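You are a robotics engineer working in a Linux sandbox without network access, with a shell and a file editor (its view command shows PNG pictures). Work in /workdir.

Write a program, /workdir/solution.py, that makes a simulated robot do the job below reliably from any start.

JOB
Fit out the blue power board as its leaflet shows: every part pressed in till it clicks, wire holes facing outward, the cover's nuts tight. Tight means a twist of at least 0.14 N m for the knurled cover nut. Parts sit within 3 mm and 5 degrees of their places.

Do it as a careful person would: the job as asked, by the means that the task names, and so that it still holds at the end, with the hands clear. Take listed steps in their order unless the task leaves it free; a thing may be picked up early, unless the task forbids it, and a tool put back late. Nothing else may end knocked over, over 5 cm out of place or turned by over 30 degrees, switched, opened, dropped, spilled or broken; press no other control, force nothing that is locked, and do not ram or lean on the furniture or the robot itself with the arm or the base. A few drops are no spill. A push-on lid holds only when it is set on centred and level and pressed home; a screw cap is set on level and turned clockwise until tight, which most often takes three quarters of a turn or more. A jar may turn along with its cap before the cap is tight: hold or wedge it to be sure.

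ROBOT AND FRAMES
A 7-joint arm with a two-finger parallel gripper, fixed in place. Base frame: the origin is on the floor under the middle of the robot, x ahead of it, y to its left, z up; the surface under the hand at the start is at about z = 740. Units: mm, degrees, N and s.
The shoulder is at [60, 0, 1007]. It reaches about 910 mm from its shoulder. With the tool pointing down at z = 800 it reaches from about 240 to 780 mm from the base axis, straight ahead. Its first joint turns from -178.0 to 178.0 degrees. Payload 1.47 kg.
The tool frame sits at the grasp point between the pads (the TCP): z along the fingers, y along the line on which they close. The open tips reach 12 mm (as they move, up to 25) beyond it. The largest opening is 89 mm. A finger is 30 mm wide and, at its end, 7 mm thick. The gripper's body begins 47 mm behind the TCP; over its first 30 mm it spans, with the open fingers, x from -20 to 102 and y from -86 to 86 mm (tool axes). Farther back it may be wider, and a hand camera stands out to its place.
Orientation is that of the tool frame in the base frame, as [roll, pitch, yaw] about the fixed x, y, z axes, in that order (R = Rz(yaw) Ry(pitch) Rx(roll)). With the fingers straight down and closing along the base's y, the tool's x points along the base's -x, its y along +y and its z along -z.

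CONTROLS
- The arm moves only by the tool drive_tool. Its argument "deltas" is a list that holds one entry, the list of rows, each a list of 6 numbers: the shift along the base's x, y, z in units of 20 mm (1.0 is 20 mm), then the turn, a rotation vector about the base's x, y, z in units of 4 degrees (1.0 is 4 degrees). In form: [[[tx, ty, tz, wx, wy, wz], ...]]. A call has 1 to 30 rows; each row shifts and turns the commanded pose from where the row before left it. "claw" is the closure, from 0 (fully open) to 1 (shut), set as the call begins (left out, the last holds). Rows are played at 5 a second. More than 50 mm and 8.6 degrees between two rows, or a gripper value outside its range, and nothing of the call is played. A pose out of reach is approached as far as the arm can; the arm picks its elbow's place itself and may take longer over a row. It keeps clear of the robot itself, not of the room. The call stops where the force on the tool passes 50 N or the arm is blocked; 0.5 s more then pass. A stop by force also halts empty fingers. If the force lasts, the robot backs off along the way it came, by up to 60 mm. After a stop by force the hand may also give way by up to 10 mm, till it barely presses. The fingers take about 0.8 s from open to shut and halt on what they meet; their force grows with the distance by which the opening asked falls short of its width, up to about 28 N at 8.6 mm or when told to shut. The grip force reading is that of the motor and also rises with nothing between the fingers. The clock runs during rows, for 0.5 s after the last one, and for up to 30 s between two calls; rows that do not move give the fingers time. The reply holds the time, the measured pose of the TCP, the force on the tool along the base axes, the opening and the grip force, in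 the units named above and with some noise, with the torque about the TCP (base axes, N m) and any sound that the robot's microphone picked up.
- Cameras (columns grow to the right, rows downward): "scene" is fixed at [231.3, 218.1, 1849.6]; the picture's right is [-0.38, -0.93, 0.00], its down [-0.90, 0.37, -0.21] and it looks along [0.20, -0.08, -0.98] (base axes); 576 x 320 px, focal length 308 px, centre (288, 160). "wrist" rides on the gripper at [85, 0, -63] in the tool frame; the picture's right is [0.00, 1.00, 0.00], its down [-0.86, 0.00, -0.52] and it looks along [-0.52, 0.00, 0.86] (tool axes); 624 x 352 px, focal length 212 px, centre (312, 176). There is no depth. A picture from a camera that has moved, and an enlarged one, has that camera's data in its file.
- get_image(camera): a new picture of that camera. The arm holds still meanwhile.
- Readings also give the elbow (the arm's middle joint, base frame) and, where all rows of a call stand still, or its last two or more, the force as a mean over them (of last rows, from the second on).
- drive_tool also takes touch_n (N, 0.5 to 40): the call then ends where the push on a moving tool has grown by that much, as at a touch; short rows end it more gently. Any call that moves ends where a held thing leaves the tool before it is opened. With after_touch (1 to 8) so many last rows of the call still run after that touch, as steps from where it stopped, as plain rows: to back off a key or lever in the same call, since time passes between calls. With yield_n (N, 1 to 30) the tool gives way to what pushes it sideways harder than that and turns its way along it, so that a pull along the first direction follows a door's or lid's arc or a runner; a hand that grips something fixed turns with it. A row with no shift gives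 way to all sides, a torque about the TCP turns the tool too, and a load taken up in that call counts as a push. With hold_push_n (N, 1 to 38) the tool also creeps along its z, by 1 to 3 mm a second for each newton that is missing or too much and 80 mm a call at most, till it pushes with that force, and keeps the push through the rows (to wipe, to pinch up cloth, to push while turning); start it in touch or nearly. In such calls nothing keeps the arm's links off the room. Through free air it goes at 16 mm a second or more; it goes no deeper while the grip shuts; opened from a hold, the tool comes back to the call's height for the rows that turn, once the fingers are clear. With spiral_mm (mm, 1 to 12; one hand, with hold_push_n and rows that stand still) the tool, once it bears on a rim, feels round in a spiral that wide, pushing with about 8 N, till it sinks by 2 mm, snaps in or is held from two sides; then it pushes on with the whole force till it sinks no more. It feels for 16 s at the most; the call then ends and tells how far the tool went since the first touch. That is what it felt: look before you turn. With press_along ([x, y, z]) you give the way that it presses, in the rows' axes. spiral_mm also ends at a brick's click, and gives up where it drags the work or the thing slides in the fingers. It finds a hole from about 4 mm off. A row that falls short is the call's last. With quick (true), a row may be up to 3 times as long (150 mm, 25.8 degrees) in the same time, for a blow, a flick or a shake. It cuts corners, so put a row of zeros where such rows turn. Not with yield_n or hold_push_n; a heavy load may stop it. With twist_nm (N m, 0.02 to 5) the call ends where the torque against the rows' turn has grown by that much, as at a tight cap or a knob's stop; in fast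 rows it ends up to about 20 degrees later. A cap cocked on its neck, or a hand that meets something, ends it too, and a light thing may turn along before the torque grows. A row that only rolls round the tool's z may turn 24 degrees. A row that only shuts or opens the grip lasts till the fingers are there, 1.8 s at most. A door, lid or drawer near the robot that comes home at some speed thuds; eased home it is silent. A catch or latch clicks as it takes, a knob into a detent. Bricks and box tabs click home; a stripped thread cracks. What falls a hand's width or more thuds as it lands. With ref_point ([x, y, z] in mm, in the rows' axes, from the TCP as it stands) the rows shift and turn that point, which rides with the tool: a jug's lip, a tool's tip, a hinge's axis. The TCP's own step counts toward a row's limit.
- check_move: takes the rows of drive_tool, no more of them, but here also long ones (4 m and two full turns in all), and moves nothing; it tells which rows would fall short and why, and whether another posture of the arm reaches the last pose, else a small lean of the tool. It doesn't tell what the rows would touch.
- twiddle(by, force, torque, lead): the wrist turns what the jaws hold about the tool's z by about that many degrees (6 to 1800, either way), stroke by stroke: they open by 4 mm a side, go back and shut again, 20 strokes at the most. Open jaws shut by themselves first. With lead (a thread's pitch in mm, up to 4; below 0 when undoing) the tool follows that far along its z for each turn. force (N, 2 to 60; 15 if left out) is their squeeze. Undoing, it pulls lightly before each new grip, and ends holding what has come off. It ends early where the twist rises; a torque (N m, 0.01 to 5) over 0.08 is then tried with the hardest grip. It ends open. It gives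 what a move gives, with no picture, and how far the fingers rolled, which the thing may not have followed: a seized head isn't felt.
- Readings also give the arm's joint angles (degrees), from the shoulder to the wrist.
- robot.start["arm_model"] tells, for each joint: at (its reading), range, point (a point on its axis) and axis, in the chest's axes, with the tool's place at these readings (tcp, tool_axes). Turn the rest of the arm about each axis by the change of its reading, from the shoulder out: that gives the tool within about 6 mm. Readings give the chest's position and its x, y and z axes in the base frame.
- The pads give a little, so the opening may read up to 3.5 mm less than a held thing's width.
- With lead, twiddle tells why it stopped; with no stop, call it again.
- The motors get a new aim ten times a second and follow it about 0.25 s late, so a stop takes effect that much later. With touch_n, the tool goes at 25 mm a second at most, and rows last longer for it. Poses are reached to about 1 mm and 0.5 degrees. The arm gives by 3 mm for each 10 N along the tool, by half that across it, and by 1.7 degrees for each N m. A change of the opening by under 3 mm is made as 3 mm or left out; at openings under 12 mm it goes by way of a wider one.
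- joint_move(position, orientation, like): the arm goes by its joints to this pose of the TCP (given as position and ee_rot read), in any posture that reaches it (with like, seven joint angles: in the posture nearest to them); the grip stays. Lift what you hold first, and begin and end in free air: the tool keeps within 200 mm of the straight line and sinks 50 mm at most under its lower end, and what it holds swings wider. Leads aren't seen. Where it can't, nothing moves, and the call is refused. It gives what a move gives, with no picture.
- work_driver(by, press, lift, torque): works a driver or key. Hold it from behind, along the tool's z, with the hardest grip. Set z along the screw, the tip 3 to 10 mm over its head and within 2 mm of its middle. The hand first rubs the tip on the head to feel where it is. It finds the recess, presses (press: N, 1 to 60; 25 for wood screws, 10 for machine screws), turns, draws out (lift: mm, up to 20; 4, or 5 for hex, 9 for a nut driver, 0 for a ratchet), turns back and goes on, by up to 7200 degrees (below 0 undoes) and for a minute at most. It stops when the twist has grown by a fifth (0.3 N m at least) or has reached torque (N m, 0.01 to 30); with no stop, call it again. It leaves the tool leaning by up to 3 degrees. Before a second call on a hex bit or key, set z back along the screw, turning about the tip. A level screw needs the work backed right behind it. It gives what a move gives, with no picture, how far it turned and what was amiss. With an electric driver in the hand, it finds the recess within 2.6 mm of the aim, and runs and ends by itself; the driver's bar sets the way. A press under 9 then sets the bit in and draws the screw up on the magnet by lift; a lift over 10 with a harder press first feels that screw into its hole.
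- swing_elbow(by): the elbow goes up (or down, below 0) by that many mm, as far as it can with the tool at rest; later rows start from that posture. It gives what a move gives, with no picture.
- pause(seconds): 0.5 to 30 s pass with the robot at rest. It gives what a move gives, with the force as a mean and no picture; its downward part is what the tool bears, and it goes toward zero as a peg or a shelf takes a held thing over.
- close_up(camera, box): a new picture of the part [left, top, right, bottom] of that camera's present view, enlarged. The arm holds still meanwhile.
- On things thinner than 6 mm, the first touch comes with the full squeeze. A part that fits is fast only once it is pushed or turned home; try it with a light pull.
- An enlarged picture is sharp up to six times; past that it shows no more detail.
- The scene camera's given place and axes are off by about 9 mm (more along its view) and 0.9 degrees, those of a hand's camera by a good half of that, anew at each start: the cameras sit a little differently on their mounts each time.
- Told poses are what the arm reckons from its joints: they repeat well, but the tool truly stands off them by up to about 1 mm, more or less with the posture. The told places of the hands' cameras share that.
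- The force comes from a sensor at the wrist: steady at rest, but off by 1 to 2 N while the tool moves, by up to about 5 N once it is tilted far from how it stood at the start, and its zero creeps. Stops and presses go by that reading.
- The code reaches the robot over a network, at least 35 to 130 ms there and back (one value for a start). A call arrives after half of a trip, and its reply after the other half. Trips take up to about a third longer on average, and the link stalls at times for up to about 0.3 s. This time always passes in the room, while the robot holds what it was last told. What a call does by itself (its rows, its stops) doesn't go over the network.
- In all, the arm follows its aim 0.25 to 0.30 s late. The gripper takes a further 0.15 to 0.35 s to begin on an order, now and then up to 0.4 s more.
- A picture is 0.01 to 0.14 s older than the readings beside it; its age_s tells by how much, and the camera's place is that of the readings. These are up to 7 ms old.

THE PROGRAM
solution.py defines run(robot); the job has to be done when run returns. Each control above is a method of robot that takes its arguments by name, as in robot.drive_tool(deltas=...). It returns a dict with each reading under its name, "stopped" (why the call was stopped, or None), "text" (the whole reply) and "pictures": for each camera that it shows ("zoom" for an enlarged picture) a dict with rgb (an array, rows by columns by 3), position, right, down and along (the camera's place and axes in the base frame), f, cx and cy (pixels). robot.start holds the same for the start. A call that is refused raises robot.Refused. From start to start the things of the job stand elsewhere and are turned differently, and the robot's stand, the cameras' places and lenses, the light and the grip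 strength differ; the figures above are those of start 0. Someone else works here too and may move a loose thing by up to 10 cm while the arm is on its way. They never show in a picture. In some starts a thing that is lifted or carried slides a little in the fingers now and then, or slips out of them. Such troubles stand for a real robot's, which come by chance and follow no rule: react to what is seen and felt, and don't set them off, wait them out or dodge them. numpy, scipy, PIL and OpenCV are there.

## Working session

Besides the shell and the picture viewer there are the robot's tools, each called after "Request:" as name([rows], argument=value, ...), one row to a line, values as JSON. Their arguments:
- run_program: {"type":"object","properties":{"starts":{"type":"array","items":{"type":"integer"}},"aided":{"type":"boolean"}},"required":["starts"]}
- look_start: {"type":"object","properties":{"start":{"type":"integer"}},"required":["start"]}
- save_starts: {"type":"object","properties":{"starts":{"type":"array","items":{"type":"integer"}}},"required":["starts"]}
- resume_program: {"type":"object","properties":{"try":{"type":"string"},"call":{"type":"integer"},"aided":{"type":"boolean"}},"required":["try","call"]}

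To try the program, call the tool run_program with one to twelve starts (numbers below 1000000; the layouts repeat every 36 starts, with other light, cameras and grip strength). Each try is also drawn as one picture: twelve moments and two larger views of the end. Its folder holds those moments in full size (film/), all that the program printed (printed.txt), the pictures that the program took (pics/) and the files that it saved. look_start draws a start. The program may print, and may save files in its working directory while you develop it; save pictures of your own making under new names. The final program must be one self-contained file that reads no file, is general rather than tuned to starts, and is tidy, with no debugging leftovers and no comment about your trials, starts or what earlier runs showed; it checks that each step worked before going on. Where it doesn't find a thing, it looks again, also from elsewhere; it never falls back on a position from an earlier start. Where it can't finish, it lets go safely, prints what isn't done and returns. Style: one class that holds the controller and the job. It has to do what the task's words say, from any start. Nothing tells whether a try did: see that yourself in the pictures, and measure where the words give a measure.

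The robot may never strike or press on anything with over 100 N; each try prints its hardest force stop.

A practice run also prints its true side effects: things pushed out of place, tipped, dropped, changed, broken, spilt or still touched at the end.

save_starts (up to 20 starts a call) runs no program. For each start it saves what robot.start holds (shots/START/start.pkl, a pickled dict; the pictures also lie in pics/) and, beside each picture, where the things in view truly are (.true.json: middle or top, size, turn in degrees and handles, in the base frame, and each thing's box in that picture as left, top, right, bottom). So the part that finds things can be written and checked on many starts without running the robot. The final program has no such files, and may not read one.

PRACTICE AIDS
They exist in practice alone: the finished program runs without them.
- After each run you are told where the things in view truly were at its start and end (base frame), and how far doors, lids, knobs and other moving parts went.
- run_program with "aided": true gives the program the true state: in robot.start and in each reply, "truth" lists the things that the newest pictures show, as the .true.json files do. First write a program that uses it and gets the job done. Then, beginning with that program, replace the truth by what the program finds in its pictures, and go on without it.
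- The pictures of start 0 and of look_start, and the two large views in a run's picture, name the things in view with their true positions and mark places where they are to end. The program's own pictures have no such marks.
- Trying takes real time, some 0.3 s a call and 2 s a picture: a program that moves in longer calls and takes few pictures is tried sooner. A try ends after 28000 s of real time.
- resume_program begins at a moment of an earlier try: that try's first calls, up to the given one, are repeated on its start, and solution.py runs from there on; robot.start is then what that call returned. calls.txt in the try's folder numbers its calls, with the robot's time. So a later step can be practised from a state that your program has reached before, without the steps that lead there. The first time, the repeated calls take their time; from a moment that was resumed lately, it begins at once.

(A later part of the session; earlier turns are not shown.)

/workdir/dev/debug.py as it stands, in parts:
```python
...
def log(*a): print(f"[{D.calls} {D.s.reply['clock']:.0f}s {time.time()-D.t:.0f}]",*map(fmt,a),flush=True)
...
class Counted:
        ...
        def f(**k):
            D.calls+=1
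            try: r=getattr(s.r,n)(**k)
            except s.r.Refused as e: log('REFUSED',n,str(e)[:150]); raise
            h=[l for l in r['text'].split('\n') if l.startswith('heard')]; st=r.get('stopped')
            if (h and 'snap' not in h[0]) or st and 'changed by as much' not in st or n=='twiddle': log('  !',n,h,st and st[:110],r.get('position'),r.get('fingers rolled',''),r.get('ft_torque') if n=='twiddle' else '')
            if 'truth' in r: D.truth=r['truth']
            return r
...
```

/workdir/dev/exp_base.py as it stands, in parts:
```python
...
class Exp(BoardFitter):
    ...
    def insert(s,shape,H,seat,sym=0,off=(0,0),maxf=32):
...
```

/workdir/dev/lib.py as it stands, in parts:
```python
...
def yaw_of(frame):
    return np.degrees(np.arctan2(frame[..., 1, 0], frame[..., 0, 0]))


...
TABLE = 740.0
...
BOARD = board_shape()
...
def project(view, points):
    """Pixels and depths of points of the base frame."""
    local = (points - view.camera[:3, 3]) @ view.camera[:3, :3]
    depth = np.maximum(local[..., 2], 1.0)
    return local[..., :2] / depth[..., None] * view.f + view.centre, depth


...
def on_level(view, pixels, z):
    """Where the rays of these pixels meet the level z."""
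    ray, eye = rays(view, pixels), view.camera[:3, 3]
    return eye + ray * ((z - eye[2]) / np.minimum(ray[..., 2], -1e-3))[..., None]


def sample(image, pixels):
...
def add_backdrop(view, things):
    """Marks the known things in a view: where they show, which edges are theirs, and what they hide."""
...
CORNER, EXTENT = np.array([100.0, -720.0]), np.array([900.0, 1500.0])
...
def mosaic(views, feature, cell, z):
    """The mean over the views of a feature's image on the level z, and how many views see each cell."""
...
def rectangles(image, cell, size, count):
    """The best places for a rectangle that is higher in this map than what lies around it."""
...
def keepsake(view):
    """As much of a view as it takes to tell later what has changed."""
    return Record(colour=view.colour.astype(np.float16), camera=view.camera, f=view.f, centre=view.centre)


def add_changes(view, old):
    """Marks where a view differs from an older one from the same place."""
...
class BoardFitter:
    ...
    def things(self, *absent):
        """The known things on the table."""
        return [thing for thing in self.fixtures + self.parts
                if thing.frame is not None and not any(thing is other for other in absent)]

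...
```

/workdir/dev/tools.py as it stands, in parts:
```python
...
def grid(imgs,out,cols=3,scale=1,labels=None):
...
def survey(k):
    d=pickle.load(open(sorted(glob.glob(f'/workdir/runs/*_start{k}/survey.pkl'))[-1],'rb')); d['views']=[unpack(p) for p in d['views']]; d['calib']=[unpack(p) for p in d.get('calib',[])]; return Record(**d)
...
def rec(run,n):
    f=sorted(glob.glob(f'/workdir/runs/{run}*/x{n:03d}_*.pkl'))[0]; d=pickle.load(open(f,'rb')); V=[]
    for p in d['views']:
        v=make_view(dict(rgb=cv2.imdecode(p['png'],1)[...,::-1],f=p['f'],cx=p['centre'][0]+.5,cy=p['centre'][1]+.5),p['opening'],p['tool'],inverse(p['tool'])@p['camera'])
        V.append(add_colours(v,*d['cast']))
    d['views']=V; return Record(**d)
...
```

Request:
run_program(starts=[3,14,47,73,88,79], aided=true)

```text
start 3: the program ran to its end; ended at 716 s after 474 calls; force stops 0; side effects: none; picture: runs/030_start3/film.png
truly, at the start (base frame, mm): blue power board middle [371.0, 48.0, 765.0], turned -84.0 degrees; clear fuse cover middle [618.0, -42.0, 747.0], turned -82.0 degrees; black relay middle [431.0, 322.0, 754.0], turned 139.0 degrees; grey relay middle [706.0, 78.0, 754.0], turned 170.0 degrees; yellow relay middle [716.0, 164.0, 754.0], turned 163.0 degrees; teal relay middle [623.0, 107.0, 754.0], turned -32.0 degrees; purple blade fuse middle [532.0, 22.0, 742.0], turned 54.0 degrees; orange blade fuse middle [698.0, -175.0, 746.0], turned 0.0 degrees; brown blade fuse middle [524.0, -215.0, 748.0], turned -165.0 degrees; red blade fuse middle [562.0, -334.0, 748.0], turned 178.0 degrees; blue blade fuse middle [428.0, -159.0, 742.0], turned 7.0 degrees; yellow blade fuse middle [532.0, -130.0, 742.0], turned -78.0 degrees; finned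 converter module middle [735.0, 254.0, 754.0], turned -97.0 degrees; round alarm buzzer middle [716.0, 6.0, 751.0], turned 78.0 degrees; six pole terminal middle [414.0, -294.0, 747.0], turned 132.0 degrees; two pole terminal middle [379.0, -231.0, 747.0], turned -113.0 degrees
truly, at the end (base frame, mm): blue power board middle [370.0, 48.0, 765.0], turned -84.0 degrees; clear fuse cover middle [368.0, 74.0, 769.0], turned -84.0 degrees; grey relay middle [706.0, 78.0, 754.0], turned 170.0 degrees; yellow relay middle [716.0, 164.0, 754.0], turned 163.0 degrees; teal relay middle [623.0, 107.0, 754.0], turned -32.0 degrees; purple blade fuse middle [532.0, 22.0, 742.0], turned 54.0 degrees; orange blade fuse middle [698.0, -175.0, 746.0], turned 0.0 degrees; brown blade fuse middle [524.0, -215.0, 748.0], turned -165.0 degrees; red blade fuse middle [562.0, -334.0, 748.0], turned 178.0 degrees; blue blade fuse middle [428.0, -159.0, 742.0], turned 7.0 degrees; yellow blade fuse middle [532.0, -130.0, 742.0], turned -78.0 degrees; finned converter module middle [735.0, 254.0, 754.0], turned -97.0 degrees; round alarm buzzer middle [716.0, 6.0, 751.0], turned 78.0 degrees; six pole terminal middle [414.0, -294.0, 747.0], turned 132.0 degrees; two pole terminal middle [379.0, -231.0, 747.0], turned -113.0 degrees; four pole terminal middle [701.0, -340.0, 747.0], turned 42.0 degrees
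[474 716s 949] x047 seated [0 -0.1 3.8] [0.1 0.5 -0]
[474 716s 949] END [cover left nut right nut]

start 14: the program ran to its end; ended at 576 s after 390 calls; force stops 0; side effects: none; picture: runs/030_start14/film.png
truly, at the start (base frame, mm): blue power board middle [466.0, 94.0, 765.0], turned -171.0 degrees; clear fuse cover middle [673.0, 102.0, 747.0], turned -88.0 degrees; black relay middle [552.0, 326.0, 760.0], turned 137.0 degrees; grey relay middle [471.0, 407.0, 757.0], turned 81.0 degrees; yellow relay middle [526.0, 391.0, 760.0], turned 71.0 degrees; purple blade fuse middle [649.0, -68.0, 747.0], turned 83.0 degrees; orange blade fuse middle [773.0, -272.0, 742.0], turned -11.0 degrees; brown blade fuse middle [582.0, -226.0, 748.0], turned -103.0 degrees; red blade fuse middle [612.0, -98.0, 748.0], turned -90.0 degrees; blue blade fuse middle [704.0, -140.0, 744.0], turned 6.0 degrees; yellow blade fuse middle [592.0, -162.0, 748.0], turned -43.0 degrees; finned converter module middle [781.0, 358.0, 754.0], turned -20.0 degrees; round alarm buzzer middle [401.0, 301.0, 751.0], turned -20.0 degrees; six pole terminal middle [431.0, -96.0, 747.0], turned -65.0 degrees; two pole terminal middle [556.0, -265.0, 747.0], turned -166.0 degrees; four pole terminal middle [496.0, -259.0, 747.0], turned -96.0 degrees
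truly, at the end (base frame, mm): blue power board middle [466.0, 94.0, 765.0], turned -171.0 degrees; clear fuse cover middle [492.0, 98.0, 769.0], turned 9.0 degrees; black relay middle [552.0, 326.0, 760.0], turned 137.0 degrees; grey relay middle [471.0, 407.0, 757.0], turned 81.0 degrees; yellow relay middle [526.0, 391.0, 760.0], turned 71.0 degrees; purple blade fuse middle [649.0, -68.0, 747.0], turned 83.0 degrees; orange blade fuse middle [773.0, -272.0, 742.0], turned -11.0 degrees; brown blade fuse middle [582.0, -226.0, 748.0], turned -103.0 degrees; red blade fuse middle [612.0, -98.0, 748.0], turned -90.0 degrees; blue blade fuse middle [704.0, -140.0, 744.0], turned 6.0 degrees; yellow blade fuse middle [592.0, -162.0, 748.0], turned -43.0 degrees; finned converter module middle [781.0, 358.0, 754.0], turned -20.0 degrees; round alarm buzzer middle [401.0, 301.0, 751.0], turned -20.0 degrees; six pole terminal middle [431.0, -96.0, 747.0], turned -65.0 degrees; two pole terminal middle [556.0, -265.0, 747.0], turned -166.0 degrees; four pole terminal middle [496.0, -259.0, 747.0], turned -96.0 degrees
ULD TIGHTEN
[390 576s 809] x039 seated [-0 0 3.9] [0.6 -0.7 0]
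[390 576s 809] END [cover left nut]

start 47: the program ran to its end; ended at 750 s after 518 calls; force stops 0; side effects: none; picture: runs/030_start47/film.png
truly, at the start (base frame, mm): blue power board middle [546.0, -10.0, 765.0], turned -92.0 degrees; clear fuse cover middle [709.0, -44.0, 747.0], turned -94.0 degrees; black relay middle [723.0, 264.0, 754.0], turned 118.0 degrees; grey relay middle [725.0, 119.0, 754.0], turned 2.0 degrees; yellow relay middle [526.0, 292.0, 760.0], turned 82.0 degrees; teal relay middle [663.0, 352.0, 754.0], turned -42.0 degrees; purple blade fuse middle [672.0, -344.0, 748.0], turned -96.0 degrees; orange blade fuse middle [469.0, -267.0, 747.0], turned -163.0 degrees; brown blade fuse middle [410.0, -364.0, 742.0], turned -17.0 degrees; red blade fuse middle [395.0, -224.0, 742.0], turned -167.0 degrees; blue blade fuse middle [582.0, -183.0, 748.0], turned -8.0 degrees; yellow blade fuse middle [762.0, -253.0, 742.0], turned 84.0 degrees; finned converter module middle [396.0, 275.0, 754.0], turned -80.0 degrees; round alarm buzzer middle [519.0, 357.0, 751.0], turned 101.0 degrees; six pole terminal middle [651.0, -258.0, 753.0], turned -22.0 degrees; two pole terminal middle [485.0, -365.0, 747.0], turned -57.0 degrees
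truly, at the end (base frame, mm): blue power board middle [546.0, -10.0, 765.0], turned -92.0 degrees; clear fuse cover middle [573.0, 12.0, 767.0], turned -92.0 degrees; black relay middle [723.0, 264.0, 754.0], turned 118.0 degrees; grey relay middle [725.0, 119.0, 754.0], turned 2.0 degrees; teal relay middle [663.0, 352.0, 754.0], turned -42.0 degrees; purple blade fuse middle [672.0, -344.0, 748.0], turned -96.0 degrees; orange blade fuse middle [469.0, -267.0, 747.0], turned -163.0 degrees; brown blade fuse middle [410.0, -364.0, 742.0], turned -17.0 degrees; red blade fuse middle [395.0, -224.0, 742.0], turned -167.0 degrees; blue blade fuse middle [582.0, -183.0, 748.0], turned -8.0 degrees; yellow blade fuse middle [762.0, -253.0, 742.0], turned 84.0 degrees; finned converter module middle [396.0, 275.0, 754.0], turned -80.0 degrees; six pole terminal middle [651.0, -258.0, 753.0], turned -22.0 degrees; two pole terminal middle [485.0, -365.0, 747.0], turned -57.0 degrees; four pole terminal middle [739.0, -181.0, 747.0], turned -46.0 degrees; three pole terminal middle [404.0, -110.0, 747.0], turned 96.0 degrees
.8 0.6] 0.59
[518 750s 992] grasp cover None
cover: the jaws can't get at it
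[518 750s 992] END []

start 73: the program ran to its end; ended at 585 s after 411 calls; force stops 0; side effects: none; picture: runs/030_start73/film.png
truly, at the start (base frame, mm): blue power board middle [560.0, -6.0, 765.0], turned -93.0 degrees; clear fuse cover middle [673.0, -12.0, 747.0], turned -90.0 degrees; black relay middle [438.0, 292.0, 754.0], turned 172.0 degrees; grey relay middle [418.0, 87.0, 754.0], turned -159.0 degrees; yellow relay middle [654.0, 399.0, 754.0], turned -87.0 degrees; teal relay middle [626.0, 269.0, 764.0], turned 157.0 degrees; purple blade fuse middle [720.0, -180.0, 742.0], turned 140.0 degrees; orange blade fuse middle [747.0, -276.0, 742.0], turned -131.0 degrees; brown blade fuse middle [627.0, -239.0, 748.0], turned -143.0 degrees; red blade fuse middle [318.0, -198.0, 742.0], turned 162.0 degrees; blue blade fuse middle [430.0, -194.0, 742.0], turned 15.0 degrees; yellow blade fuse middle [553.0, -278.0, 748.0], turned -169.0 degrees; finned converter module middle [719.0, 230.0, 754.0], turned -177.0 degrees; round alarm buzzer middle [724.0, -129.0, 751.0], turned -110.0 degrees; six pole terminal middle [300.0, -120.0, 747.0], turned 81.0 degrees; two pole terminal middle [410.0, -358.0, 747.0], turned -165.0 degrees
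truly, at the end (base frame, mm): blue power board middle [560.0, -6.0, 765.0], turned -93.0 degrees; clear fuse cover middle [562.0, 19.0, 769.0], turned -93.0 degrees; black relay middle [438.0, 292.0, 754.0], turned 172.0 degrees; grey relay middle [418.0, 87.0, 754.0], turned -159.0 degrees; yellow relay middle [654.0, 399.0, 754.0], turned -87.0 degrees; teal relay middle [626.0, 269.0, 764.0], turned 157.0 degrees; red blade fuse middle [318.0, -198.0, 742.0], turned 162.0 degrees; blue blade fuse middle [430.0, -194.0, 742.0], turned 15.0 degrees; finned converter module middle [719.0, 230.0, 754.0], turned -177.0 degrees; six pole terminal middle [300.0, -120.0, 747.0], turned 81.0 degrees; two pole terminal middle [410.0, -358.0, 747.0], turned -165.0 degrees; three pole terminal middle [452.0, -69.0, 747.0], turned 70.0 degrees; five pole terminal middle [353.0, 12.0, 747.0], turned -79.0 degrees; knurled cover nut middle [566.0, 107.0, 788.0], turned 118.0 degrees; relay holder middle [559.0, 225.0, 749.0], turned -88.0 degrees; power board leaflet middle [865.0, 32.0, 873.0], turned -90.0 degrees
IGHTEN
[411 585s 829] x038 seated [-0.1 -0 4.8] [-0.5 -0.8 -0]
[411 585s 829] END [cover left nut]

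start 88: the program ran to its end; ended at 648 s after 459 calls; force stops 0; side effects: none; picture: runs/030_start88/film.png
truly, at the start (base frame, mm): blue power board middle [548.0, 88.0, 765.0], turned -90.0 degrees; clear fuse cover middle [720.0, 107.0, 747.0], turned 87.0 degrees; black relay middle [604.0, 340.0, 760.0], turned -23.0 degrees; grey relay middle [354.0, 248.0, 754.0], turned 87.0 degrees; yellow relay middle [390.0, 178.0, 754.0], turned 120.0 degrees; teal relay middle [676.0, 287.0, 760.0], turned 0.0 degrees; purple blade fuse middle [665.0, -7.0, 742.0], turned -86.0 degrees; orange blade fuse middle [649.0, 142.0, 742.0], turned -163.0 degrees; brown blade fuse middle [566.0, -252.0, 742.0], turned 23.0 degrees; red blade fuse middle [356.0, -213.0, 742.0], turned -100.0 degrees; blue blade fuse middle [377.0, -283.0, 742.0], turned -131.0 degrees; yellow blade fuse middle [434.0, -56.0, 742.0], turned -77.0 degrees; finned converter module middle [603.0, 440.0, 754.0], turned -143.0 degrees; round alarm buzzer middle [455.0, 447.0, 751.0], turned 123.0 degrees; six pole terminal middle [408.0, 35.0, 747.0], turned 79.0 degrees; two pole terminal middle [406.0, 118.0, 747.0], turned -88.0 degrees
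truly, at the end (base frame, mm): blue power board middle [548.0, 88.0, 765.0], turned -90.0 degrees; clear fuse cover middle [548.0, 115.0, 769.0], turned 90.0 degrees; black relay middle [604.0, 340.0, 760.0], turned -23.0 degrees; grey relay middle [354.0, 248.0, 754.0], turned 87.0 degrees; yellow relay middle [390.0, 178.0, 754.0], turned 120.0 degrees; teal relay middle [676.0, 287.0, 760.0], turned 0.0 degrees; purple blade fuse middle [665.0, -7.0, 742.0], turned -86.0 degrees; orange blade fuse middle [649.0, 142.0, 742.0], turned -163.0 degrees; brown blade fuse middle [566.0, -252.0, 742.0], turned 23.0 degrees; red blade fuse middle [356.0, -213.0, 742.0], turned -100.0 degrees; blue blade fuse middle [377.0, -283.0, 742.0], turned -131.0 degrees; yellow blade fuse middle [434.0, -56.0, 742.0], turned -77.0 degrees; six pole terminal middle [408.0, 35.0, 747.0], turned 79.0 degrees; two pole terminal middle [406.0, 118.0, 747.0], turned -88.0 degrees; four pole terminal middle [653.0, -52.0, 751.0], turned -176.0 degrees; three pole terminal middle [485.0, -116.0, 755.0], turned -138.0 degrees
459 648s 879] x047 seated [0.1 -0.1 4.1] [0.5 0.3 0]
[459 648s 879] END [cover left nut right nut]

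start 79: the program ran to its end; ended at 693 s after 492 calls; force stops 0; side effects: none; picture: runs/030_start79/film.png
truly, at the start (base frame, mm): blue power board middle [540.0, -1.0, 765.0], turned -91.0 degrees; clear fuse cover middle [653.0, 10.0, 747.0], turned -89.0 degrees; black relay middle [728.0, 155.0, 754.0], turned 69.0 degrees; grey relay middle [531.0, 205.0, 761.0], turned -20.0 degrees; yellow relay middle [711.0, 64.0, 754.0], turned 83.0 degrees; teal relay middle [421.0, 187.0, 754.0], turned -24.0 degrees; purple blade fuse middle [353.0, -51.0, 742.0], turned 125.0 degrees; orange blade fuse middle [665.0, -364.0, 742.0], turned 30.0 degrees; brown blade fuse middle [437.0, -1.0, 742.0], turned 20.0 degrees; red blade fuse middle [601.0, -330.0, 748.0], turned -87.0 degrees; blue blade fuse middle [452.0, -359.0, 742.0], turned -40.0 degrees; yellow blade fuse middle [677.0, -142.0, 742.0], turned -47.0 degrees; finned converter module middle [745.0, 340.0, 754.0], turned 85.0 degrees; round alarm buzzer middle [727.0, -43.0, 751.0], turned 84.0 degrees; six pole terminal middle [614.0, -176.0, 753.0], turned -23.0 degrees; two pole terminal middle [344.0, -305.0, 747.0], turned -62.0 degrees
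truly, at the end (base frame, mm): blue power board middle [540.0, -1.0, 765.0], turned -91.0 degrees; clear fuse cover middle [511.0, -3.0, 765.0], turned -101.0 degrees; black relay middle [728.0, 155.0, 754.0], turned 69.0 degrees; grey relay middle [531.0, 205.0, 761.0], turned -20.0 degrees; yellow relay middle [711.0, 64.0, 754.0], turned 83.0 degrees; teal relay middle [421.0, 187.0, 754.0], turned -24.0 degrees; purple blade fuse middle [353.0, -51.0, 742.0], turned 125.0 degrees; brown blade fuse middle [437.0, -1.0, 742.0], turned 20.0 degrees; blue blade fuse middle [452.0, -359.0, 742.0], turned -40.0 degrees; yellow blade fuse middle [677.0, -142.0, 742.0], turned -47.0 degrees; finned converter module middle [745.0, 340.0, 754.0], turned 85.0 degrees; round alarm buzzer middle [727.0, -43.0, 751.0], turned 84.0 degrees; six pole terminal middle [614.0, -176.0, 753.0], turned -23.0 degrees; two pole terminal middle [344.0, -305.0, 747.0], turned -62.0 degrees; four pole terminal middle [678.0, -301.0, 753.0], turned 86.0 degrees; three pole terminal middle [398.0, -112.0, 747.0], turned -14.0 degrees
p cover None
[492 693s 906] grasp cover None
cover: the jaws can't get at it
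[492 693s 906] END []
```

```bash
cd /workdir/runs; for s in 3 14 73 88; do echo "### $s"; grep -E "VARIANT|==|insp|grasp|pretend|nut:|push|left on|shut" 030_start$s/printed.txt | awk '/turning 0/{f=1} f||/VARIANT/{print}' | sed -E 's/^\[([0-9]+) [0-9]+s [0-9]+\] /\1 /; s/ lead.*//; s/ w 2.*//; s/(left|right) nut//; s/ \[[-0-9. ]+\]$//' | tr '\n' '|' | sed 's/|\([0-9]* ==\)/\n\1/g' | cut -c1-230; echo; done
```

```text
### 3
0 VARIANT 1
122 == turning 0|133 x008 insp  [706.3 -86.3 747.2] up [-0 -0.02 1] low 0.63 sc 160.7 0.76 0.9|133 grasp  [L 20 risk 3.6 tilt 67|148   shut 22
163 == turning 1|173 x012 insp  [612.1 -46.5 750.4] up [1 -0.06 -0] low -0.22 sc 113.97 0.75 0.82|173 grasp  [S 14 risk 3.6 tilt 67|187   shut 20.3
203 == turning 2|211 x016 insp  [308.2 355.6 747.3] up [0 0 -1] low 0.76 sc 159.7 0.71 0.9
211 ==  1|217 x017 insp  [308.3 355.6 747.3] up [-0 -0 -1] low 0.77 sc 166.77 0.69 0.92|217 grasp  [L 23.4 risk 5.9 tilt 67|232   shut 21.5
249 ==  2|260 x021 insp  [318.4 399.5 750.6] up [1 0.03 -0.01] low 0.02 sc 119.31 0.75 0.79|260 grasp  [S 14.1 risk 3.6 tilt 67|273   shut 20.3
293 ==  3|302 x025 insp  [306.8 355.4 746.8] up [0.01 0 1] low 0.26 sc 181.48 0.82 0.92|302 grasp  [F 1.6 risk 1.6 tilt 0|314   shut 20.3|333   push 3.3:2 3.3:7 3.3:11 no snap 3.4
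336 == turning 0|343 x032 insp  [324 -198.4 747.7] up [-0.01 -0.01 1] low 1.08 sc 158.92 0.77 0.89|343 grasp  [L 19.9 risk 3.5 tilt 67|357   shut 20.3
373 == turning 1|383 x036 insp  [311.2 -358.3 750.8] up [0.99 -0.11 0] low 0.11 sc 114.84 0.72 0.84
383 ==  1|394 x037 insp  [311.2 -358.2 750.4] up [1 0 0] low -0.06 sc 139.32 0.73 0.88|394 grasp  [S 14.3 risk 3.5 tilt 64|409   shut 20.3
427 ==  2|436 x041 insp  [310.2 -356.5 747] up [0 -0 1] low 0.46 sc 116.34 0.8 0.73|436 grasp  [F 1.6 risk 1.6 tilt 0|449   shut 21.2|471   push 11.1:0 8.6:0 7.4:0 4.7:-1 4.7:3 4.7:7 no snap 4.7|

### 14
0 VARIANT 2
117 == turning 0|125 x009 insp  [607.5 -260 746.5] up [-0 -0.01 1] low -0.04 sc 134.13 0.77 0.77|125 grasp  [L 21.9 risk 4.1 tilt 64|139   shut 20.4
158 == turning 1|166 x013 insp  [350.8 -313.2 750.1] up [1 -0.02 -0.01] low -0.4 sc 126.89 0.69 0.82|166 grasp  [S 13.9 risk 3.6 tilt 67|179   shut 20.4
198 == turning 2|207 x017 insp  [347.2 -315.1 746.3] up [-0 -0 -1] low -0.26 sc 155.5 0.66 0.89
207 ==  1|218 x018 insp  [347 -315 746.2] up [0 0.01 -1] low -0.37 sc 158.34 0.68 0.88|218 pretend|218 grasp  [F 2 risk 2 tilt 0|231   shut 22.1|246   push -3.4:-0 no snap -3.4|: it slides past the thread
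259 ==  2|266 x025 insp  [300.4 364 747.2] up [0 0 -1] low 0.65 sc 158.09 0.69 0.89|266 grasp  [L 23.4 risk 5.9 tilt 67|282   shut 20.4
302 ==  3|313 x029 insp  [298.8 363.2 750.3] up [1 0.03 -0.01] low -0.31 sc 122.77 0.69 0.86|313 grasp  [S 16.4 risk 3.5 tilt 64|328   shut 20.4
345 ==  4|356 x033 insp  [299.1 363.1 746.8] up [0.01 0.01 1] low 0.28 sc 176.81 0.79 0.91|356 grasp  [F 1.6 risk 1.6 tilt 1|368   shut 21.6|387   push 3.9:2 3.5:6 3.5:7 no snap 3.7|

### 73
0 VARIANT 3
127 == turning 0|136 x009 insp  [728.7 -80.4 747.8] up [0 -0.02 1] low 1.17 sc 171.25 0.77 0.91|136 grasp  [L 19.9 risk 3.3 tilt 67|152   shut 22.1
170 == turning 1|180 x013 insp  [380.7 -281.6 750.7] up [0.98 -0.18 -0.01] low -0.23 sc 121.35 0.73 0.8|180 grasp  [S 13.9 risk 3.6 tilt 67|192   shut 20.4
211 == turning 2|221 x017 insp  [370.6 -273.4 747.3] up [-0.01 -0.02 -1] low 0.63 sc 123.5 0.69 0.74
221 ==  1|235 x018 insp  [371 -273 748.1] up [-0.01 -0 -1] low 1.5 sc 165.54 0.74 0.89|235 pretend|235 grasp  [F 2 risk 2 tilt 0|247   shut 21.8|270   push 7.3:0 5.1:-0 3.2:0 1.0:-0 -0.4:-0 -2.4:-0 -3.8:2 no snap -3.8|272 left on 
272 ==  2|292 x024 insp  [566 106.5 784.9] up [0 -0.01 -1] low 38.31 sc 133.78 0.75 0.82|292 grasp  [L 21.3 risk 3.9 tilt 67|304   shut 20.4
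321 ==  3|330 x028 insp  [372.5 -272 750.5] up [0.97 -0.26 -0.01] low -0.59 sc 109.04 0.63 0.83|330 grasp  [S 14.3 risk 3.5 tilt 64|344   shut 20.4
363 ==  4|372 x032 insp  [372.1 -270.9 746.7] up [0.01 -0.01 1] low 0.16 sc 167.25 0.72 0.91|372 grasp  [F 1.6 risk 1.6 tilt 1|386   shut 21.1|408   push 11.8:1 9.7:0 8.6:0 5.9:0 4.8:2 4.8:5 4.8:8 no snap 4.8|

### 88
0 VARIANT 0
111 == turning 0|120 x008 insp  [677.3 -28.1 746.4] up [0 -0 1] low -0.11 sc 170.85 0.8 0.9|120 grasp  [L 21.1 risk 2.7 tilt 60|133   shut 22
152 == turning 1|161 x012 insp  [304.1 -367.7 749.8] up [1 -0.08 -0] low -0.86 sc 125.04 0.74 0.82|161 grasp  [S 14 risk 3.6 tilt 67|175   shut 20.5
192 == turning 2|201 x016 insp  [299.7 -366.7 746.9] up [-0.01 0 -1] low 0.37 sc 134.23 0.71 0.77
201 ==  1|209 x017 insp  [299.5 -366.5 746.8] up [-0 0.01 -1] low 0.19 sc 143.54 0.73 0.79|209 grasp  [L 23.4 risk 5.9 tilt 67|223   shut 20.5
239 ==  2|249 x021 insp  [336 -395 750.1] up [1 -0 -0] low -0.3 sc 128.29 0.78 0.84|249 grasp  [S 14 risk 3.6 tilt 67|258   shut 20.5
277 ==  3|287 x025 insp  [319 -384.4 746.3] up [-0.01 0.01 1] low -0.28 sc 136.71 0.8 0.76|287 grasp  [F 1.6 risk 1.6 tilt 1|301   shut 21.7|321   push 4.0:2 3.9:7 3.9:10 no snap 3.9
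324 == turning 0|333 x032 insp  [756.4 -194.9 747.1] up [0 -0 1] low 0.59 sc 180.82 0.83 0.91|333 grasp  [L 20.7 risk 2.7 tilt 64|348   shut 22
366 == turning 1|375 x036 insp  [303.9 -363.2 750.4] up [1 0.05 -0] low -0.16 sc 122.42 0.72 0.82
375 ==  1|383 x037 insp  [303.8 -363.3 750.3] up [1 0.02 -0] low -0.16 sc 136.96 0.75 0.8|383 grasp  [S 14 risk 3.6 tilt 67|396   shut 20.5
414 ==  2|422 x041 insp  [300 -368 747] up [-0 -0 1] low 0.49 sc 169.94 0.8 0.9|422 grasp  [F 1.6 risk 1.6 tilt 0|434   shut 22|456   push 10.4:0 8.0:0 5.7:0 4.0:-0 4.0:3 4.0:6 4.0:9 no snap 4|
```

```bash
cd /workdir/runs; for s in 47 79; do echo "### $s"; grep -E "DROPPED|cover6|grasp|cover:|shut|last|held" 030_start$s/printed.txt | sed -E "s/^\[([0-9]+) [0-9]+s [0-9]+\] /\1 /; s/'size.*'yaw'/yaw/; s/'foot.*found/found/; s/'name': 'clear fuse cover', //" | cut -c1-150 | awk '/get at/{n++} n<3{print}'; done
```

```text
### 47
76 grasp cover [F 1 risk 1 tilt 0 w 34 44 jaws [0 1 -0]]
80 x003 last [0 0 0] [0 0 0] 0.59
88   shut 33.8 [0 -0.1 0.3]
92 x004 held [-1.8 -0 0.5] [0.1 -0.3 0] 0.71
142 DROPPED 10 30 8 [{'centre': [513.0, 23.0, 761.0], yaw: -91.0, 'tilt': 17, found None
cover: dropped
149 x006 cover6 [512.5 23.1 759.8] -91.22 [0 -0.19 0.98] 0.59
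149 grasp cover [F 2.6 risk 2.6 tilt 11 w 34 44 jaws [0 1 0]]
153 x007 last [0 0 0] [0 0 0] 0.45
162   shut 34.6 [0 -0.1 0]
166 x008 held [-1.2 -0 -0.3] [-0 -0.1 0.2] 0.72
216 DROPPED 0 8 0 [{'centre': [572.0, 13.0, 768.0], yaw: -92.0, 'tilt': 155, found None
cover: dropped
223 x010 cover6 [570.6 12.6 764.2] -91.77 [0 -0.22 0.98] 0.51
223 grasp cover [F 2.7 risk 2.7 tilt 13 w 34 44 jaws [0 1 0]]
227 x011 last [0 0 0] [0 0 0] 0.5
232   shut 14 [6.6 -0 1.2]
cover: the jaws didn't get it
243 x012 cover6 [572.2 12.4 766.9] -91.73 [0 -0.1 0.99] 0.53
243 grasp cover [F 1.3 risk 1.3 tilt 6 w 34 44 jaws [-0 -1 -0]]
247 x013 last [0 0 0] [0 0 0] 0.39
254   shut 14 [2.7 -0.2 1.8]
cover: the jaws didn't get it
265 x014 cover6 [573.8 12.4 762.6] -91.76 [-0 0.15 0.99] 0.56
265 grasp cover [F 4.7 risk 4.7 tilt 8 w 34 44 jaws [-0 1 -0]]
269 x015 last [0 0 0] [0 0 0] 0.42
277   shut 11.2 [4.6 0 2.8]
cover: the jaws didn't get it
288 x016 cover6 [572.9 12 760.9] -91.77 [0 -0.06 1] 0.55
288 grasp cover [F 5 risk 5 tilt 3 w 34 44 jaws [0 -1 0]]
292 x017 last [0 0 0] [0 0 0] 0.69
301   shut 13 [5.7 -0.4 3.2]
cover: the jaws didn't get it
312 x018 cover6 [574.2 12.3 763.3] -91.74 [-0 0.15 0.99] 0.55
312 grasp cover [S 6.7 risk 2.2 tilt 24 w 34 44 jaws [0 -1 0]]
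316 x019 last [0 0 0] [0 0 0] 0.45
326   shut 13.3 [3.3 0.3 4]
cover: the jaws didn't get it
336 x020 cover6 [576.2 12.5 760.5] -91.55 [0 0.33 0.94] 0.54
336 grasp cover [S 12.3 risk 7.8 tilt 23 w 34 46.3 jaws [-0 1 -0]]
340 x021 last [0 0 0] [0 0 0] 0.45
350   shut 14.8 [0.4 0 0.2]
cover: the jaws didn't get it
361 x022 cover6 [576.1 12 756.9] -91.72 [0 0.11 0.99] 0.46
361 grasp cover [S 8.8 risk 4.3 tilt 31 w 34 44 jaws [0 1 -0]]
365 x023 last [0 0 0] [0 0 0] 0.6
371   shut 14.4 [2.2 0.1 1.1]
cover: the jaws didn't get it
381 x024 cover6 [571.5 12 753.6] -91.86 [-0 0.48 0.88] 0.53
381 grasp cover None
cover: the jaws can't get at it
387 x025 cover6 [574.3 12.3 758.5] -91.84 [0 0.81 0.58] 0.51
387 grasp cover None
cover: the jaws can't get at it
394 x026 cover6 [577.6 12.3 764.3] -91.76 [-0 0.98 0.19] 0.5
394 grasp cover None
### 79
76 grasp cover [F 1 risk 1 tilt 0 w 34 44 jaws [-0 1 0]]
80 x003 last [0 0 0] [0 0 0] 0.49
84   shut 34 [0.1 0 -0]
88 x004 held [-0.6 0 -0.1] [0 -0.1 -0.3] 0.75
138 DROPPED 0 45 12 [{'centre': [495.0, 26.0, 765.0], yaw: -78.0, 'tilt': 0, found None
cover: dropped
144 x006 cover6 [495.7 26 767] -77.75 [0 0.21 0.98] 0.43
144 grasp cover [F 1.4 risk 1.4 tilt 12 w 34 44 jaws [0 1 -0]]
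148 x007 last [0 0 0] [0 0 0] 0.61
156   shut 35.2 [-0.1 -0 -0.2]
160 x008 held [0 0.4 2.3] [0.3 0.1 0.1] 0.51
210 DROPPED 30 12 -5 [{'centre': [539.0, -6.0, 777.0], yaw: -94.0, 'tilt': 60, found None
cover: dropped
217 x010 cover6 [540.5 -5.4 775.1] -93.74 [-0 0.31 0.95] 0.41
217 grasp cover [F 1.7 risk 1.7 tilt 18 w 34 44 jaws [-0 1 -0]]
222 x011 last [0 0 0] [0 0 0] 0.56
229   shut 26.8 [-4.1 0.9 6.6]
cover: the jaws didn't get it
240 x012 cover6 [539.7 -6.4 771] -91.62 [-0.17 0.06 0.98] 0.26
240 grasp cover [F 1.5 risk 1.5 tilt 10 w 34 44 jaws [0 -1 -0]]
244 x013 last [0 0 0] [0 0 0] 0.21
252   shut 16.8 [-6.8 -0.1 3.3]
cover: the jaws didn't get it
263 x014 cover6 [540.2 -3.7 767.8] -94.21 [0.01 0.46 0.89] 0.33
263 grasp cover [F 2.7 risk 2.7 tilt 27 w 34 44 jaws [-0 -1 0]]
268 x015 last [0 0 0] [0 0 0] 0.28
276   shut 17.6 [-3.2 0.9 1.9]
cover: the jaws didn't get it
288 x016 cover6 [541 -2.7 771] -97.17 [0.09 0.68 0.73] 0.3
288 grasp cover None
288 grasp cover None
cover: the jaws can't get at it
294 x017 cover6 [544 -1.8 768.8] -101.12 [0.13 0.92 0.37] 0.24
294 grasp cover None
294 grasp cover None
cover: the jaws can't get at it
300 x018 cover6 [545.2 -3.9 769.7] -96.25 [0.12 0.99 -0.04] 0.28
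300 grasp cover None
300 grasp cover None
```

```bash
cd /workdir/dev; export OMP_NUM_THREADS=1 OPENBLAS_NUM_THREADS=1; ls ../runs/030_start{47,79}/*survey.pkl; cat > /tmp/c1.py <<'E'
import sys; sys.path.insert(0,'/workdir/dev')
from tools import *
ims=[];store={}
def paler(view,old):
    pixels = np.mgrid[:view.size[1], :view.size[0]][::-1].transpose(1, 2, 0)
    before = np.log(sample(old.colour, project(old, on_level(view, pixels, TABLE + 10))[0]) + 10)
    now=np.log(view.colour+10); now -= np.median(now - before, (0, 1))
    return (now - cv2.dilate(before, np.ones((5,5),np.uint8)))[...,0]
for run in ('030_start47','030_start79'):
    ns=sorted(int(os.path.basename(f)[1:4]) for f in glob.glob(f'/workdir/runs/{run}/*survey.pkl')); old=rec(run,ns[0]).views
    for n in ns[-2:]:
        r=rec(run,n); B=Record(shape=BOARD,frame=r.things['board'],colour=None)
        for v,o in zip(r.views,old): add_backdrop(v,[B]); add_changes(v,keepsake(o)); v.p=paler(v,o)
        m,_=mosaic(r.views,lambda v:np.dstack([v.changed,v.p>.12,np.clip(v.p,0,.5)*2]),3,TABLE+30)
        c,_=mosaic(r.views,lambda v:v.rgb,3,TABLE+30)
        i,j=((B.frame[:2,3]-CORNER)/3).astype(int); W=np.s_[i-50:i+50,j-60:j+60]
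        ims+=[cv2.resize(np.clip(x,0,255).astype(np.uint8),None,fx=2.5,fy=2.5) for x in [c[W]]+[np.dstack([m[W][...,k]*255]*3) for k in range(3)]]
        print(run,n,[(round(float(a),2),f[:2,3].round(),round(yaw_of(f))) for k in range(3) for a,f in rectangles(np.ascontiguousarray(m[...,k]),3,(194,36),1)])
grid(ims,'/tmp/a.jpg',4)
E
python3 /tmp/c1.py
```

```text
../runs/030_start47/x001_survey.pkl
../runs/030_start47/x005_survey.pkl
../runs/030_start47/x009_survey.pkl
../runs/030_start79/x001_survey.pkl
../runs/030_start79/x005_survey.pkl
../runs/030_start79/x009_survey.pkl
030_start47 5 [(0.77, array([511.,  21.]), 90), (0.83, array([511.,  21.]), 90), (0.72, array([511.,  21.]), 90)]
030_start47 9 [(0.83, array([571.,  12.]), 90), (0.82, array([571.,  12.]), 90), (0.77, array([571.,  12.]), 90)]
030_start79 5 [(0.66, array([499.,  24.]), 100), (0.79, array([496.,  24.]), 102), (0.7, array([496.,  24.]), 102)]
030_start79 9 [(0.79, array([541.,  -9.]), 86), (0.84, array([541.,  -9.]), 86), (0.71, array([541.,  -9.]), 86)]
```

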